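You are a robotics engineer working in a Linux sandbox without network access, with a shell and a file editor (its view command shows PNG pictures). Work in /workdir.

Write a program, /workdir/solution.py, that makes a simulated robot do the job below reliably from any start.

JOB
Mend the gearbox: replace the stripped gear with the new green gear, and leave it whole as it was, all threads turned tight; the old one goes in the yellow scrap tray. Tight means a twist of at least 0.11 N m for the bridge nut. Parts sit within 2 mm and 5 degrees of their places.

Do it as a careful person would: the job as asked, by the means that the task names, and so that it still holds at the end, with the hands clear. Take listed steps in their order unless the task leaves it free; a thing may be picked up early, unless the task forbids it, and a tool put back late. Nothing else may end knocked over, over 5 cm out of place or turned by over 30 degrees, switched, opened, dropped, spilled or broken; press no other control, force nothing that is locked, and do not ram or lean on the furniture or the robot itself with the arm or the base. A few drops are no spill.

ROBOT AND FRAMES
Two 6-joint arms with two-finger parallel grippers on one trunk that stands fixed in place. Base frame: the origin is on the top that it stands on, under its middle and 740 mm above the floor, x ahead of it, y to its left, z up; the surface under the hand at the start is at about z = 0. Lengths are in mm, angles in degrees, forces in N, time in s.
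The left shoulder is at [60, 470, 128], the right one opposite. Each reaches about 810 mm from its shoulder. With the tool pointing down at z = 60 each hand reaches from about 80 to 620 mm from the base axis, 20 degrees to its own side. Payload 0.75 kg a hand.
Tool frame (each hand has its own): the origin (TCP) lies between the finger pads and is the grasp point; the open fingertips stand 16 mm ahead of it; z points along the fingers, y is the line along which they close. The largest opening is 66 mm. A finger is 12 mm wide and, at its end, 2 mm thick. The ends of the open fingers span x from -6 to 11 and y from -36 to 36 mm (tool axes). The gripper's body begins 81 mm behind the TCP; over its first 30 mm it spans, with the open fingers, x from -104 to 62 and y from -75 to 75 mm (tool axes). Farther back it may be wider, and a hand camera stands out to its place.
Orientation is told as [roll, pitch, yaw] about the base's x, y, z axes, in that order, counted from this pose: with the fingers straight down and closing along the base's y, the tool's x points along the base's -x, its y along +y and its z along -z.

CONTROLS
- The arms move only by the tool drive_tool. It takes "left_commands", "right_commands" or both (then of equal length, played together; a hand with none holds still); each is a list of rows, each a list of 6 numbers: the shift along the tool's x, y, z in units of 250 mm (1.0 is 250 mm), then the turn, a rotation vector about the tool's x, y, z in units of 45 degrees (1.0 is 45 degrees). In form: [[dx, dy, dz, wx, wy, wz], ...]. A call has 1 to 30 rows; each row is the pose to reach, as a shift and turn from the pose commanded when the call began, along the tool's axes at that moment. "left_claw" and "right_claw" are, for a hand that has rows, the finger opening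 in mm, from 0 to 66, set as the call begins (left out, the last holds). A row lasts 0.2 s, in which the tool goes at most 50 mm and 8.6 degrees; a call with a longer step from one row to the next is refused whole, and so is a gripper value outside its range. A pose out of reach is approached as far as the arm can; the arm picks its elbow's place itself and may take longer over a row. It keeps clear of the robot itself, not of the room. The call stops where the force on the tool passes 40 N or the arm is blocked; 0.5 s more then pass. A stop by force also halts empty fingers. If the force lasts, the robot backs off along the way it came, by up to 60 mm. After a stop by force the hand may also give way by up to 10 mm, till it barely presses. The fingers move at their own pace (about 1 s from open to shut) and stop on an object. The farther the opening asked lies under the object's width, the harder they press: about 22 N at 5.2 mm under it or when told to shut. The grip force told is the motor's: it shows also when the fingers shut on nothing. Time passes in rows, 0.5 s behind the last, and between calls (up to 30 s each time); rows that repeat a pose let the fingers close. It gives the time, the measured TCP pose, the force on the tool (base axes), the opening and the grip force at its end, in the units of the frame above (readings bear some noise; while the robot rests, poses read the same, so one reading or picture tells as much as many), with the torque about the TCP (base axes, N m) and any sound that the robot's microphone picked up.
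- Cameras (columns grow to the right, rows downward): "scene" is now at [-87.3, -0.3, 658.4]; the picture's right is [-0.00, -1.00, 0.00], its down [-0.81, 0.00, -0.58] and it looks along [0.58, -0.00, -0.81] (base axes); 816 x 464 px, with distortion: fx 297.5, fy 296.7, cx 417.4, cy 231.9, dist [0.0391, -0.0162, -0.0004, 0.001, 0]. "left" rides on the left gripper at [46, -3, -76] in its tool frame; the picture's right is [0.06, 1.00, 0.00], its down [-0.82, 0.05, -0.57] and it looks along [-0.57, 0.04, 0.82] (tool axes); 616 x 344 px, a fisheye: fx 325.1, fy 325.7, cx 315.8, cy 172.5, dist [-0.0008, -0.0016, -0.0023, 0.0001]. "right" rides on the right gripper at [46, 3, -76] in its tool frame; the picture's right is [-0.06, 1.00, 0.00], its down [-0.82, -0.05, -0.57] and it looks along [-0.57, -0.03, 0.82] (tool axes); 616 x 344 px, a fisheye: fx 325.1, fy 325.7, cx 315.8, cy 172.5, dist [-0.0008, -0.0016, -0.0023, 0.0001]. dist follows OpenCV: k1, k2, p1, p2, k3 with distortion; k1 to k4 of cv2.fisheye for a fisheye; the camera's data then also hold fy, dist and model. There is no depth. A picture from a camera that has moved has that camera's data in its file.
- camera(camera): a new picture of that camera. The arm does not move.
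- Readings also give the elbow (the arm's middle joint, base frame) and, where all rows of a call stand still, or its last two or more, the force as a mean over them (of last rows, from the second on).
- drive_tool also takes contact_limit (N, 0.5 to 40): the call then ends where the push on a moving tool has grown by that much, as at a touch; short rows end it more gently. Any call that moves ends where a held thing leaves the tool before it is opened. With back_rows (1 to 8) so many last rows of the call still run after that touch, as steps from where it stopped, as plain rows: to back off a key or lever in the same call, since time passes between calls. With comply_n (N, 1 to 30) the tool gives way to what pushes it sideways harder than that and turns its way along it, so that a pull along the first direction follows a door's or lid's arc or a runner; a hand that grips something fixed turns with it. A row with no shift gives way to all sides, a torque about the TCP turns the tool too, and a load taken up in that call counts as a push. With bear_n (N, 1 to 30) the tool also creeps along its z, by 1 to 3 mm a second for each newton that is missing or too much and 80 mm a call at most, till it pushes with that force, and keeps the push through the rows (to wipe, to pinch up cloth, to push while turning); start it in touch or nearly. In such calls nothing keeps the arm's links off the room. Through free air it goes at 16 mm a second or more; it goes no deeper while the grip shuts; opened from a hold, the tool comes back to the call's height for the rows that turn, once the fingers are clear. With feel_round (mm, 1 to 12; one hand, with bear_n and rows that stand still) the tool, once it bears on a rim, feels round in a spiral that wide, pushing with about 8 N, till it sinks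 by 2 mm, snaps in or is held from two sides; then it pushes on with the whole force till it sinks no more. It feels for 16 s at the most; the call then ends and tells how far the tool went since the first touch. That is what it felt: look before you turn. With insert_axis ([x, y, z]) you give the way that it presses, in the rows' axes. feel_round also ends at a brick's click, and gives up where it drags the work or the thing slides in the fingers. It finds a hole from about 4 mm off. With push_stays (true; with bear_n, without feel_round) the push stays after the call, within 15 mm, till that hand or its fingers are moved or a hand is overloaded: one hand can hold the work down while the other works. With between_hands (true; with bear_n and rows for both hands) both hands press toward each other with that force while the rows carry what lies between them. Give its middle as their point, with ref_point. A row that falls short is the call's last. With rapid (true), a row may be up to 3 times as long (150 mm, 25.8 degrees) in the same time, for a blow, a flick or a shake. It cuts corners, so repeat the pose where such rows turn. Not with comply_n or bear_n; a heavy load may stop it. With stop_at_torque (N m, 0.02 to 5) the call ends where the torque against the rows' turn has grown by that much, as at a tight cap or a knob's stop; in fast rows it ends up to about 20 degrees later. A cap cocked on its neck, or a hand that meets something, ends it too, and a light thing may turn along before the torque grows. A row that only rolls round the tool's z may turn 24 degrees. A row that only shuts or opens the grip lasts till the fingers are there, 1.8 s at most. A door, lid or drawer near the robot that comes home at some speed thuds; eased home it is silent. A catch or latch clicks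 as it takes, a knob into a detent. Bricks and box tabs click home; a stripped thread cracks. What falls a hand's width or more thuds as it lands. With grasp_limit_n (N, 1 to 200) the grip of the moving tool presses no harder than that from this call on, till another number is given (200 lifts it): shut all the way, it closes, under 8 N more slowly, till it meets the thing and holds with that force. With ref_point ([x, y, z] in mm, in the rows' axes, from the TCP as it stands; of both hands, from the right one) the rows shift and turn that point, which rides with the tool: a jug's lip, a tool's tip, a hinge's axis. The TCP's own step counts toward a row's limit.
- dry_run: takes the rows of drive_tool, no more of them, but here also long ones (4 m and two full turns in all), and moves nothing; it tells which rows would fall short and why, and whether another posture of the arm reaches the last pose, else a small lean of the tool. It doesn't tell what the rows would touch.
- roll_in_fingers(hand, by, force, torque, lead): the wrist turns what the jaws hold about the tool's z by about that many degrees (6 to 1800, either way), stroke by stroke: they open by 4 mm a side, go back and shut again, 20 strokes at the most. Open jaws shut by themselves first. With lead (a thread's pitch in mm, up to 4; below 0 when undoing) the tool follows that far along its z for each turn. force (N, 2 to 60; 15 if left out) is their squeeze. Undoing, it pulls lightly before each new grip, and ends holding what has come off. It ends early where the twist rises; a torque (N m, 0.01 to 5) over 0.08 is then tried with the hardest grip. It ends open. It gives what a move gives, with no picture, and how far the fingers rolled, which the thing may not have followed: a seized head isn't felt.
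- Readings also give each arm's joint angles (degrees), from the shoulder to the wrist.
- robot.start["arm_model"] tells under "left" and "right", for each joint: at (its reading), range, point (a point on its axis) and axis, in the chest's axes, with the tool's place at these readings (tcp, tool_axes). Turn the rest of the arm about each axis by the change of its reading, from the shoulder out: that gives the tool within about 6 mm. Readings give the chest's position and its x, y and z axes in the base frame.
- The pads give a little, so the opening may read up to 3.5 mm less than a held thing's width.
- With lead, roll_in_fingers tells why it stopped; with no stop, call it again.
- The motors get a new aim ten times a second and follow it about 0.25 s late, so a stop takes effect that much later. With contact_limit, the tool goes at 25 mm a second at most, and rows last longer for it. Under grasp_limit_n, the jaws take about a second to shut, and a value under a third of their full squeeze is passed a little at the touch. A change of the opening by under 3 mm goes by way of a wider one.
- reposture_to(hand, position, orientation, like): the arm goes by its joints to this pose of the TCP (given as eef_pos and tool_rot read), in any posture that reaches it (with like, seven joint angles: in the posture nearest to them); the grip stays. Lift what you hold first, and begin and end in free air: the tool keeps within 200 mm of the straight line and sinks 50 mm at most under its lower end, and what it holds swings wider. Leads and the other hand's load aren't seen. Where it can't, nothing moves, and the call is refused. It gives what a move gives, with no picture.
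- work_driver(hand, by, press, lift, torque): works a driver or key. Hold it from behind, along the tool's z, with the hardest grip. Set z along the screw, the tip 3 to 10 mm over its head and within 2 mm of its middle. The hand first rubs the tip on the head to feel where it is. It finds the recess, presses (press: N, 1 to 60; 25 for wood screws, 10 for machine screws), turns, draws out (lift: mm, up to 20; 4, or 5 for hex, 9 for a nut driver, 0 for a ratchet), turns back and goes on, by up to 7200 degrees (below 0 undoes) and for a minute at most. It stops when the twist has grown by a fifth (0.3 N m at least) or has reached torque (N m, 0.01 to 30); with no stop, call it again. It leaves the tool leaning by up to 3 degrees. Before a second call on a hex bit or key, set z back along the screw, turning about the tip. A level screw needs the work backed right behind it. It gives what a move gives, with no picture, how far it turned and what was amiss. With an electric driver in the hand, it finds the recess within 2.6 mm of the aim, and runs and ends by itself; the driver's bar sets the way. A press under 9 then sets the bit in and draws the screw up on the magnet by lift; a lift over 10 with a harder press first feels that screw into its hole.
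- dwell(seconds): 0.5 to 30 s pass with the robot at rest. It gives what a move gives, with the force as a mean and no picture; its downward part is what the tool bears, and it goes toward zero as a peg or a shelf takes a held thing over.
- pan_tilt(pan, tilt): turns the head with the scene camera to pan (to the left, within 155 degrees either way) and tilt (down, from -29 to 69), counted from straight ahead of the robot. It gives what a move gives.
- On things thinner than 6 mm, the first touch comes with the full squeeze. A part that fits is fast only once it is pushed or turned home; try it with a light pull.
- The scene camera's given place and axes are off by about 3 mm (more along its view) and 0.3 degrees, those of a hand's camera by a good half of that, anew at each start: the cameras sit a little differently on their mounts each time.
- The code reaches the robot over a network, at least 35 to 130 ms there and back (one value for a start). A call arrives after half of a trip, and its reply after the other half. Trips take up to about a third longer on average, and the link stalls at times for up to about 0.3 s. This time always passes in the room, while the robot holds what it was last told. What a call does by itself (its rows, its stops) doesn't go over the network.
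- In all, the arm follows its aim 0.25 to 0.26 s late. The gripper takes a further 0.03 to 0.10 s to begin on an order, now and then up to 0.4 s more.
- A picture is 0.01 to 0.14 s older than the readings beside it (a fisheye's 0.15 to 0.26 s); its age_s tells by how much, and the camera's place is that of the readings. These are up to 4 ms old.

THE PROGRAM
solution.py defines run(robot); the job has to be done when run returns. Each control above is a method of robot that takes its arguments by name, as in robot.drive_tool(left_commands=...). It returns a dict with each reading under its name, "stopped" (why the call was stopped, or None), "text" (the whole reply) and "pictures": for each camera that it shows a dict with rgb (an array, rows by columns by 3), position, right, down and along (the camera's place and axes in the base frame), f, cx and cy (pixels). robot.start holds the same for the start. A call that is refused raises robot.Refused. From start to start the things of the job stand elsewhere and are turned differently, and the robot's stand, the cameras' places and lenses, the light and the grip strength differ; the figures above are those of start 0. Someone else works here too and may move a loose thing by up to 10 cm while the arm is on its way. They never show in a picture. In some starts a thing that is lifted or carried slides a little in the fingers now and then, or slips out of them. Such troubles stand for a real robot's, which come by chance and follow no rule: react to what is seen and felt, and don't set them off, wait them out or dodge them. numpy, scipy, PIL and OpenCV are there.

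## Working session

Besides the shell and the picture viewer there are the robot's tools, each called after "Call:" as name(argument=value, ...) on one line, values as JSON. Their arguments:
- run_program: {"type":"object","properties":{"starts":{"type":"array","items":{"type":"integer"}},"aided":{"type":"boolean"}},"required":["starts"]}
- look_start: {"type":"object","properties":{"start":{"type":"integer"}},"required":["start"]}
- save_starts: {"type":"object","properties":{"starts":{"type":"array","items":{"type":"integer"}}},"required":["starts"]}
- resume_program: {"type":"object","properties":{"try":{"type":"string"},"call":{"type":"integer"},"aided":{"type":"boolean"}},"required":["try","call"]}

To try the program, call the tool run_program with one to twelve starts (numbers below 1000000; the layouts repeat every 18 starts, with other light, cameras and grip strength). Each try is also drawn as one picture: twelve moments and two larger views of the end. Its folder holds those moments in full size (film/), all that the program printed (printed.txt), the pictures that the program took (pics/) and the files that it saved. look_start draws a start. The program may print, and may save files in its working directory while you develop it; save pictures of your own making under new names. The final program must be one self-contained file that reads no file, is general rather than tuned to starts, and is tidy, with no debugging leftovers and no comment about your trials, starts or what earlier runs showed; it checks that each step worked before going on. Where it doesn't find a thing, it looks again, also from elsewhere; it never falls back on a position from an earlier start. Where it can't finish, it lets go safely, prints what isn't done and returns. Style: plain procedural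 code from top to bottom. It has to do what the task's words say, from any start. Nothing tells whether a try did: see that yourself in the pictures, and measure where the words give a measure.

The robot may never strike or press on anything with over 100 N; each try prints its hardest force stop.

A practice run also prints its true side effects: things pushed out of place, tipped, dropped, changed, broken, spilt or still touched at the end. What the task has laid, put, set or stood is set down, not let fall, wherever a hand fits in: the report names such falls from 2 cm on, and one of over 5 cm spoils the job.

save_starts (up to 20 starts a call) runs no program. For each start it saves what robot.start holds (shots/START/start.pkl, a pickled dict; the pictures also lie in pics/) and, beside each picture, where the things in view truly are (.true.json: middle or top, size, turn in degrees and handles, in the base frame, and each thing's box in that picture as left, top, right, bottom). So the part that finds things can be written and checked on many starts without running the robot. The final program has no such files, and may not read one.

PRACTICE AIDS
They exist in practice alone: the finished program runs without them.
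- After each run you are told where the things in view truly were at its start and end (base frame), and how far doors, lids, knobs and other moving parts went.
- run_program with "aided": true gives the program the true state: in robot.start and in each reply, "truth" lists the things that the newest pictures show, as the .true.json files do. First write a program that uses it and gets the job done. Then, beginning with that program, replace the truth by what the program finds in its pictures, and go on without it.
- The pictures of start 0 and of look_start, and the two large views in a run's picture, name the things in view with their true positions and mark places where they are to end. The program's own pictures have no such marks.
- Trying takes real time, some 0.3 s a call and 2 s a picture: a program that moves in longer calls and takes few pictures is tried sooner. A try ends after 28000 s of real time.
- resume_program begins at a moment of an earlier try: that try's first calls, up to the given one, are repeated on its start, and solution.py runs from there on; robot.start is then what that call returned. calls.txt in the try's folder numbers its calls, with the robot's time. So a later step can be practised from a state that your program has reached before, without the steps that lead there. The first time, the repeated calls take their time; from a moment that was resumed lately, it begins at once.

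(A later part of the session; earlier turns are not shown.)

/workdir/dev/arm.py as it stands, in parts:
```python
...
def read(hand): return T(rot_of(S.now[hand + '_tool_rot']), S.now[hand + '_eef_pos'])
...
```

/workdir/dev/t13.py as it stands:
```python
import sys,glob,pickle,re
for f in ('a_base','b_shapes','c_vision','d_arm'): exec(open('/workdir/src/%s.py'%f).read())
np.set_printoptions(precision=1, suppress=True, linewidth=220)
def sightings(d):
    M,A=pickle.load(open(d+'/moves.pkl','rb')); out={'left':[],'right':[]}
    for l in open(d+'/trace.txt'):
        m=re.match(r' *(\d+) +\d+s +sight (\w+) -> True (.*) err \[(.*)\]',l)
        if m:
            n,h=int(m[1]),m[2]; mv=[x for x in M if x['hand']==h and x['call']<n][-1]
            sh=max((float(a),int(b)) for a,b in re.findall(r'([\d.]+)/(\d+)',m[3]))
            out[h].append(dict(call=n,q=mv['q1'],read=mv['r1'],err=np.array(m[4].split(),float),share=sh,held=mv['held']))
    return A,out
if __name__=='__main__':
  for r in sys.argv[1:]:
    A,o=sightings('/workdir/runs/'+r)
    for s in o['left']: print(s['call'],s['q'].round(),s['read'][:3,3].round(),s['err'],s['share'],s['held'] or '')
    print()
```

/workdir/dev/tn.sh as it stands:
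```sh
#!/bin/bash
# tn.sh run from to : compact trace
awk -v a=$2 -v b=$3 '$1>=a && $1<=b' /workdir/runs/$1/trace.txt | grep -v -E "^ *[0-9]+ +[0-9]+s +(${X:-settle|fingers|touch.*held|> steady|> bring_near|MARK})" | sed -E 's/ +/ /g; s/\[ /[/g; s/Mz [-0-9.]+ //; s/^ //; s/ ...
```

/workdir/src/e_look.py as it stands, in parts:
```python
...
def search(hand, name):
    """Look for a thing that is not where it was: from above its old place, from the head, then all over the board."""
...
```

```bash
cd /workdir; sed -i "s/for s in o\['left'\]/for s in o[os.environ.get('H','left')]/; s/^import sys,glob,pickle,re/import sys,glob,pickle,re,os/" dev/t13.py; H=right python3 dev/t13.py 025_start26 025_start7; W=220 dev/tn.sh 025_start26 372 396;  W=220 dev/tn.sh 025_start14 500 530 | grep -E "TRUE|lower|SETB"
```

```text
7 [ 58.  21.  72.  -0.  87. -32.] [306. -78. 169.] [ 5.5  6.2  2.9 -0.  -2.6  3.3] (0.87, 411) 
10 [ 41.   0. 123.  67.  39. -94.] [ 298. -114.  133.] [-0.4  3.9 -1.7 -1.  -4.3  3.4] (0.82, 197) 
15 [  43.   11.  121.   79.   36. -106.] [304. -84.  85.] [-3.   3.3 -2.9 -1.3 -4.   3.4] (0.75, 111) 
142 [ 56.  22.  75.   4.  84. -32.] [312. -80. 151.] [ 5.1  5.8  1.7 -0.1 -3.   3.5] (0.86, 276) 
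147 [ 57.  21.  80.   3.  80. -30.] [300. -84. 131.] [ 5.2  5.9  1.6 -0.1 -2.8  3.7] (0.82, 196) 
231 [  57.   22.   82.    3.   78. -151.] [299. -86. 113.] [ 4.7  6.5  1.3  0.1 -2.3  4. ] (0.82, 93) right nut
250 [  57.   21.   82.    2.   77. -150.] [298. -87. 115.] [ 5.1  6.8  1.3  0.1 -2.3  4.1] (0.78, 83) right nut
267 [ 59.  26.  75.  10.  67. 150.] [299.  -7. 125.] [ 2.6  6.8  1.9 -0.4 -3.   3.7] (0.94, 140) 
271 [ 59.  26.  77.  11.  65. 149.] [302.  -8. 108.] [ 2.6  7.1  1.9 -0.4 -3.   3.8] (0.87, 180) 
295 [ 59.  26.  78.  11.  63. 149.] [302.  -6. 106.] [ 2.6  7.3  2.5 -0.4 -3.   3.8] (0.85, 166) 
298 [ 59.  28.  79.  11.  61. 148.] [302.  -6.  89.] [ 2.1  7.6  2.3 -0.3 -3.   3.9] (0.8, 122) 
304 [ 59.  26.  76.  10.  66. 149.] [300.  -8. 113.] [ 2.6  7.2  2.5 -0.3 -3.   3.9] (0.73, 62) old gear
335 [ 58.  26.  75.  11.  68. 149.] [302.  -8. 122.] [ 2.8  7.3  2.4 -0.3 -3.1  3.7] (0.76, 94) new gear
338 [ 58.  26.  77.  12.  64. 148.] [302.  -8. 109.] [ 2.6  7.1  2.1 -0.4 -3.   3.7] (0.79, 141) new gear
353 [ 59.  25.  75.  11.  67. 150.] [301.  -9. 129.] [ 2.9  6.9  2.3 -0.4 -3.1  3.6] (0.87, 130) 
393 [ 59.  25.  76.  11.  66. 149.] [300.  -9. 120.] [ 2.2  6.6  2.4 -0.4 -3.1  3.4] (0.76, 123) 
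413 [ 57.  21.  80.   3.  80. -30.] [298. -85. 128.] [ 4.5  6.5  1.9 -0.5 -3.   3.4] (0.81, 144) right nut
416 [ 57.  21.  82.   3.  78. -31.] [299. -86. 118.] [ 4.3  6.4  1.6 -0.5 -2.9  3.5] (0.65, 124) right nut
425 [ 57.  21.  82.   3.  78. -31.] [300. -86. 119.] [ 4.4  6.3  1.6 -0.5 -2.9  3.5] (0.73, 186) 
513 [ 40.   1. 123.  68.  40. -95.] [ 301. -112.  135.] [ 0.1  2.  -1.5 -1.7 -3.6  3.4] (0.74, 164) 
518 [  43.   11.  122.   81.   35. -108.] [304. -82.  87.] [-2.2  3.2 -2.9 -1.5 -3.4  3.6] (0.76, 112) 
561 [ 40.   1. 122.  68.  40. -95.] [ 307. -109.  143.] [-0.3  2.8 -2.7 -1.7 -3.7  3.2] (0.72, 169) 
567 [  43.   10.  122.   80.   36. -107.] [305. -84.  88.] [-2.6  3.6 -3.  -1.5 -3.6  3.5] (0.77, 117) 

7 [ 53.  26.  64.  -0.  90. -37.] [351. -81. 167.] [ 0.3 -2.   1.7  2.3  1.2 -5.1] (0.93, 412) 
10 [ 35.  10. 108.  57.  50. -96.] [ 353. -106.  134.] [ 7.4 -5.4  4.3  1.9  3.4 -5.3] (0.85, 220) 
13 [  40.   16.  111.   67.   40. -106.] [346. -79.  83.] [ 8.1 -8.1  4.   1.6  3.2 -5.6] (0.76, 111) 
129 [ 56.  26.  69.  -4.  83. -40.] [348. -75. 146.] [-1.1 -1.6  2.   2.5  1.2 -5.2] (0.77, 297) 
134 [ 54.  28.  68.  -3.  85. -41.] [354. -80. 130.] [-0.6 -1.4  1.2  2.4  1.3 -5.3] (0.78, 157) 
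214 [  54.   28.   71.   -3.   82. -150.] [352. -82. 114.] [ 1.6 -1.6  0.9  2.4  1.3 -5.2] (0.72, 89) right nut
232 [ 56.  34.  61.   7.  75. 138.] [348.  -1. 124.] [ 1.5 -1.3  2.7  1.7  2.2 -5.1] (0.98, 129) 
235 [ 56.  33.  66.   7.  70. 138.] [349.  -3. 107.] [ 1.7 -1.   2.7  1.7  2.2 -5.2] (0.95, 114) 
261 [ 56.  33.  66.   7.  69. 138.] [353.  -2. 101.] [ 2.1 -1.1  2.9  1.6  2.1 -5.3] (0.84, 125) 
264 [ 56.  34.  68.   7.  67. 138.] [350.  -2.  89.] [ 2.5 -0.3  4.1  1.8  2.1 -5.4] (0.8, 166) 
271 [ 56.  33.  65.   7.  72. 138.] [350.  -5. 110.] [ 2.  -0.3  3.9  1.8  2.2 -5.4] (0.67, 56) old gear
302 [ 56.  33.  64.   6.  72. 138.] [352.  -5. 118.] [ 2.  -0.1  3.7  1.8  2.2 -5.4] (0.71, 71) new gear
306 [ 56.  33.  67.   7.  69. 137.] [351.  -3. 106.] [ 2.  -0.4  3.8  1.8  2.3 -5.4] (0.68, 57) new gear
318 [ 56.  32.  64.   7.  73. 138.] [350.  -3. 127.] [ 2.  -0.4  3.8  1.7  2.3 -5.2] (0.76, 94) 
364 [ 56.  32.  64.   7.  72. 138.] [350.  -3. 118.] [ 1.4 -1.   3.8  1.7  2.4 -5.3] (0.8, 96) 
388 [ 54.  27.  71.  -3.  82. -42.] [352. -81. 128.] [ 0.6 -1.8  1.4  2.2  1.8 -5. ] (0.93, 152) right nut
391 [ 54.  28.  71.  -2.  82. -41.] [352. -80. 118.] [ 0.4 -2.2  1.5  2.3  1.5 -5.2] (0.88, 142) right nut
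419 [ 54.  28.  71.  -3.  82. -40.] [353. -81. 120.] [-0.2 -2.2  1.5  2.3  1.2 -5.3] (0.78, 197) 
519 [ 35.  10. 109.  58.  49. -97.] [ 352. -106.  135.] [ 6.8 -4.6  4.   2.4  3.2 -5.2] (0.85, 203) 
522 [  40.   17.  110.   65.   40. -105.] [346. -78.  81.] [ 7.8 -8.3  4.6  1.9  3.2 -5.4] (0.71, 99) 

372 TRUE  bearing bridge [0, -2, 140] y-90 t1; 
372 inspect right -> True 0.87/75 off [-0.1 0.1 -1.3 0. 0.2 0.3]
374 TRUE  bearing bridge [0, -1, 132] y-90 t1; 
374 inspect right -> True 0.81/68 off [0. 0.3 -1. 0.3 0.2 0.2]
378 > feel_in right 110.0 9.0
381 lower right 101.0 0.0 0.0 0.0 -> 102.1 [0.9 -11.3 114.6] yaw -89.5 F[2.8 4.4 0.4] w 25.4 held [0.8 0.7 102.2][0.1 -0.2 0.3]
384 TRUE  bearing bridge [0, 0, 106] y-90 t1; 
384 inspect right -> True 0.72/54 off [-0.3 0.4 -0.6 0.4 0.1 0.4]
385 > feel_in right 95.0 9.0
387 lower right 86.0 -0.0 0.0 0.0 -> 90.89 [-0.1 -11.1 103.6] yaw -89.3 F[-1.7 -3. 4.1] w 25.4 held [0.1 0.9 90.9][0.2 0. 0.3]
388 lower right 76.0 -> 87.71 [0.3 -11.3 100.4] yaw -89.3 F[-1.6 -5.7 13.2] w 25.4 held [0.5 0.8 87.7][0.3 -0.1 0.3]
389 let_go right 44.0 -> [-0.7 -12.6 96.9] yaw -89.4 F[-1.5 -2.8 -2. ] w 44.3
392 travel right 66.0 -> [-1. -13. 122.4] yaw -89.9 F[-3.1 -5.3 -0.6] w 65.9
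393 TRUE   bearing bridge [-1, 0, 95] y-89 t5; 
393 sight right -> True 0.76/123 err [2.2 6.6 2.4 -0.4 -3.1 3.4]
393 pulley_rise right -> 0.2 0.83/29 1.00/35 0.29/10
394 STEP 7 screw_on right nut
394 > pick right right nut
501 lower left 89.3 0.0 0.0 0.0 -> 91.60 [2. 91.9 112.3] yaw -89.8 F[1.4 -2.1 1.5] w 18.9 held [2.2 90.6 91.6][0.1 -0.2 -179.8]
502 lower left 86.0 -> 91.00 [2.3 91.5 111.7] yaw -89.8 F[1.2 -2.3 8.8] w 18.9 held [2.6 90.2 91. ][0.4 -0.2 -179.8]
506 TRUE bridge nut [6, 82, 94] y33 t90
512 SETBACK the fingers did not get hold of the left nut
517 TRUE  bridge nut [66, 67, 27] y-42 t90;  stripped gear [93, 80, 30] y-32 t0
519 TRUE bridge nut [0, -90, 91] y-21 t0
530 SETBACK the fingers did not get hold of the left nut
```

```bash
cd /workdir; rm -rf src_025; cp -r src src_025
grep -h -E "let_go (left|right) (30|31|32|38|59|60|61|62|63)" -B1 runs/025_*/trace.txt runs/024_*/trace.txt | grep touch | sed -E 's/.*F(\[[^]]*\]).*w ([0-9.]+) held \[([^]]*)\].*/\2 \3 \1/' | awk '{print int($1/10)*10, $4}' | sort -n -k1,1 -k2,2 | awk '{a[$1]=a[$1]" "$2} END{for(k in a) print k":"a[k]}'
grep -h "lower right 76.0\|lower right 73.0" runs/025_*/trace.txt runs/024_*/trace.txt | awk '{printf "%s ", $7}'; echo; grep -h "pulley_rise" runs/025_*/trace.txt runs/024_*/trace.txt | awk '{printf "%s ", $6}'
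```

```text
81.91 80.12 82.56 87.71 81.67 86.67 80.98 81.63 89.15 74.94 80.81 81.09 85.30 80.54 87.18 81.16 
0.9 0.1 0.1 0.2 -0.0 6.7 -0.1 0.0 6.9 -0.1 -1.0 0.3 6.9 -0.1 7.4 -4.3 
```

```bash
cd /workdir; python3 - <<'E'
import glob,re,collections
o=collections.defaultdict(list)
for f in sorted(glob.glob('runs/02[45]_*/trace.txt')):
    L=open(f).read().split('\n'); ins=False
    for i,l in enumerate(L):
        if '> set_down' in l: ins=True
        m=re.search(r'touch .*F\[(.*?)\].*w ([\d.]+) held \[(.*?)\]',l)
        if ins and m:
            o[int(float(m[2])//8)].append((float(m[3].split()[2]),float(m[1].split()[2]))); ins=False
for k,v in o.items(): print(k*8,sorted(v))
E
```

```text
16 [(16.3, 4.2), (16.9, 6.0), (17.2, 5.8), (17.5, 8.6), (17.7, 6.0), (17.7, 9.2), (17.7, 9.9), (17.8, 5.9), (17.9, 5.9), (18.0, 6.2), (18.0, 7.4), (18.0, 10.9), (18.1, 7.9), (18.2, 7.3), (18.2, 9.8), (18.3, 2.2), (18.3, 7.3), (18.3, 7.3), (18.3, 10.3), (18.4, 6.7), (18.6, 8.0), (18.7, 7.0), (18.8, 6.9), (18.8, 7.9), (19.1, 5.8), (19.1, 6.7)]
24 [(35.6, 3.3), (35.7, 8.8), (36.4, 4.9), (36.9, 7.1), (37.4, 3.4), (37.8, 6.6), (38.0, 4.0), (38.1, 6.8), (38.4, 4.6), (38.6, 5.5), (38.8, 2.9), (39.0, 7.9), (39.6, 4.3)]
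48 [(17.4, 4.0), (17.7, 4.8), (17.7, 6.7), (17.8, 5.2), (17.9, 5.1), (17.9, 5.9), (18.1, 1.0), (18.1, 3.7), (18.3, 6.3), (19.1, 5.9), (19.1, 9.0), (19.2, 8.8), (19.4, 4.6), (19.8, 5.4), (21.5, 6.2), (22.4, 1.2), (23.9, 6.3)]
40 [(20.6, 3.2), (21.4, 7.1), (21.6, 4.0), (22.3, 4.4), (22.3, 10.2)]
```

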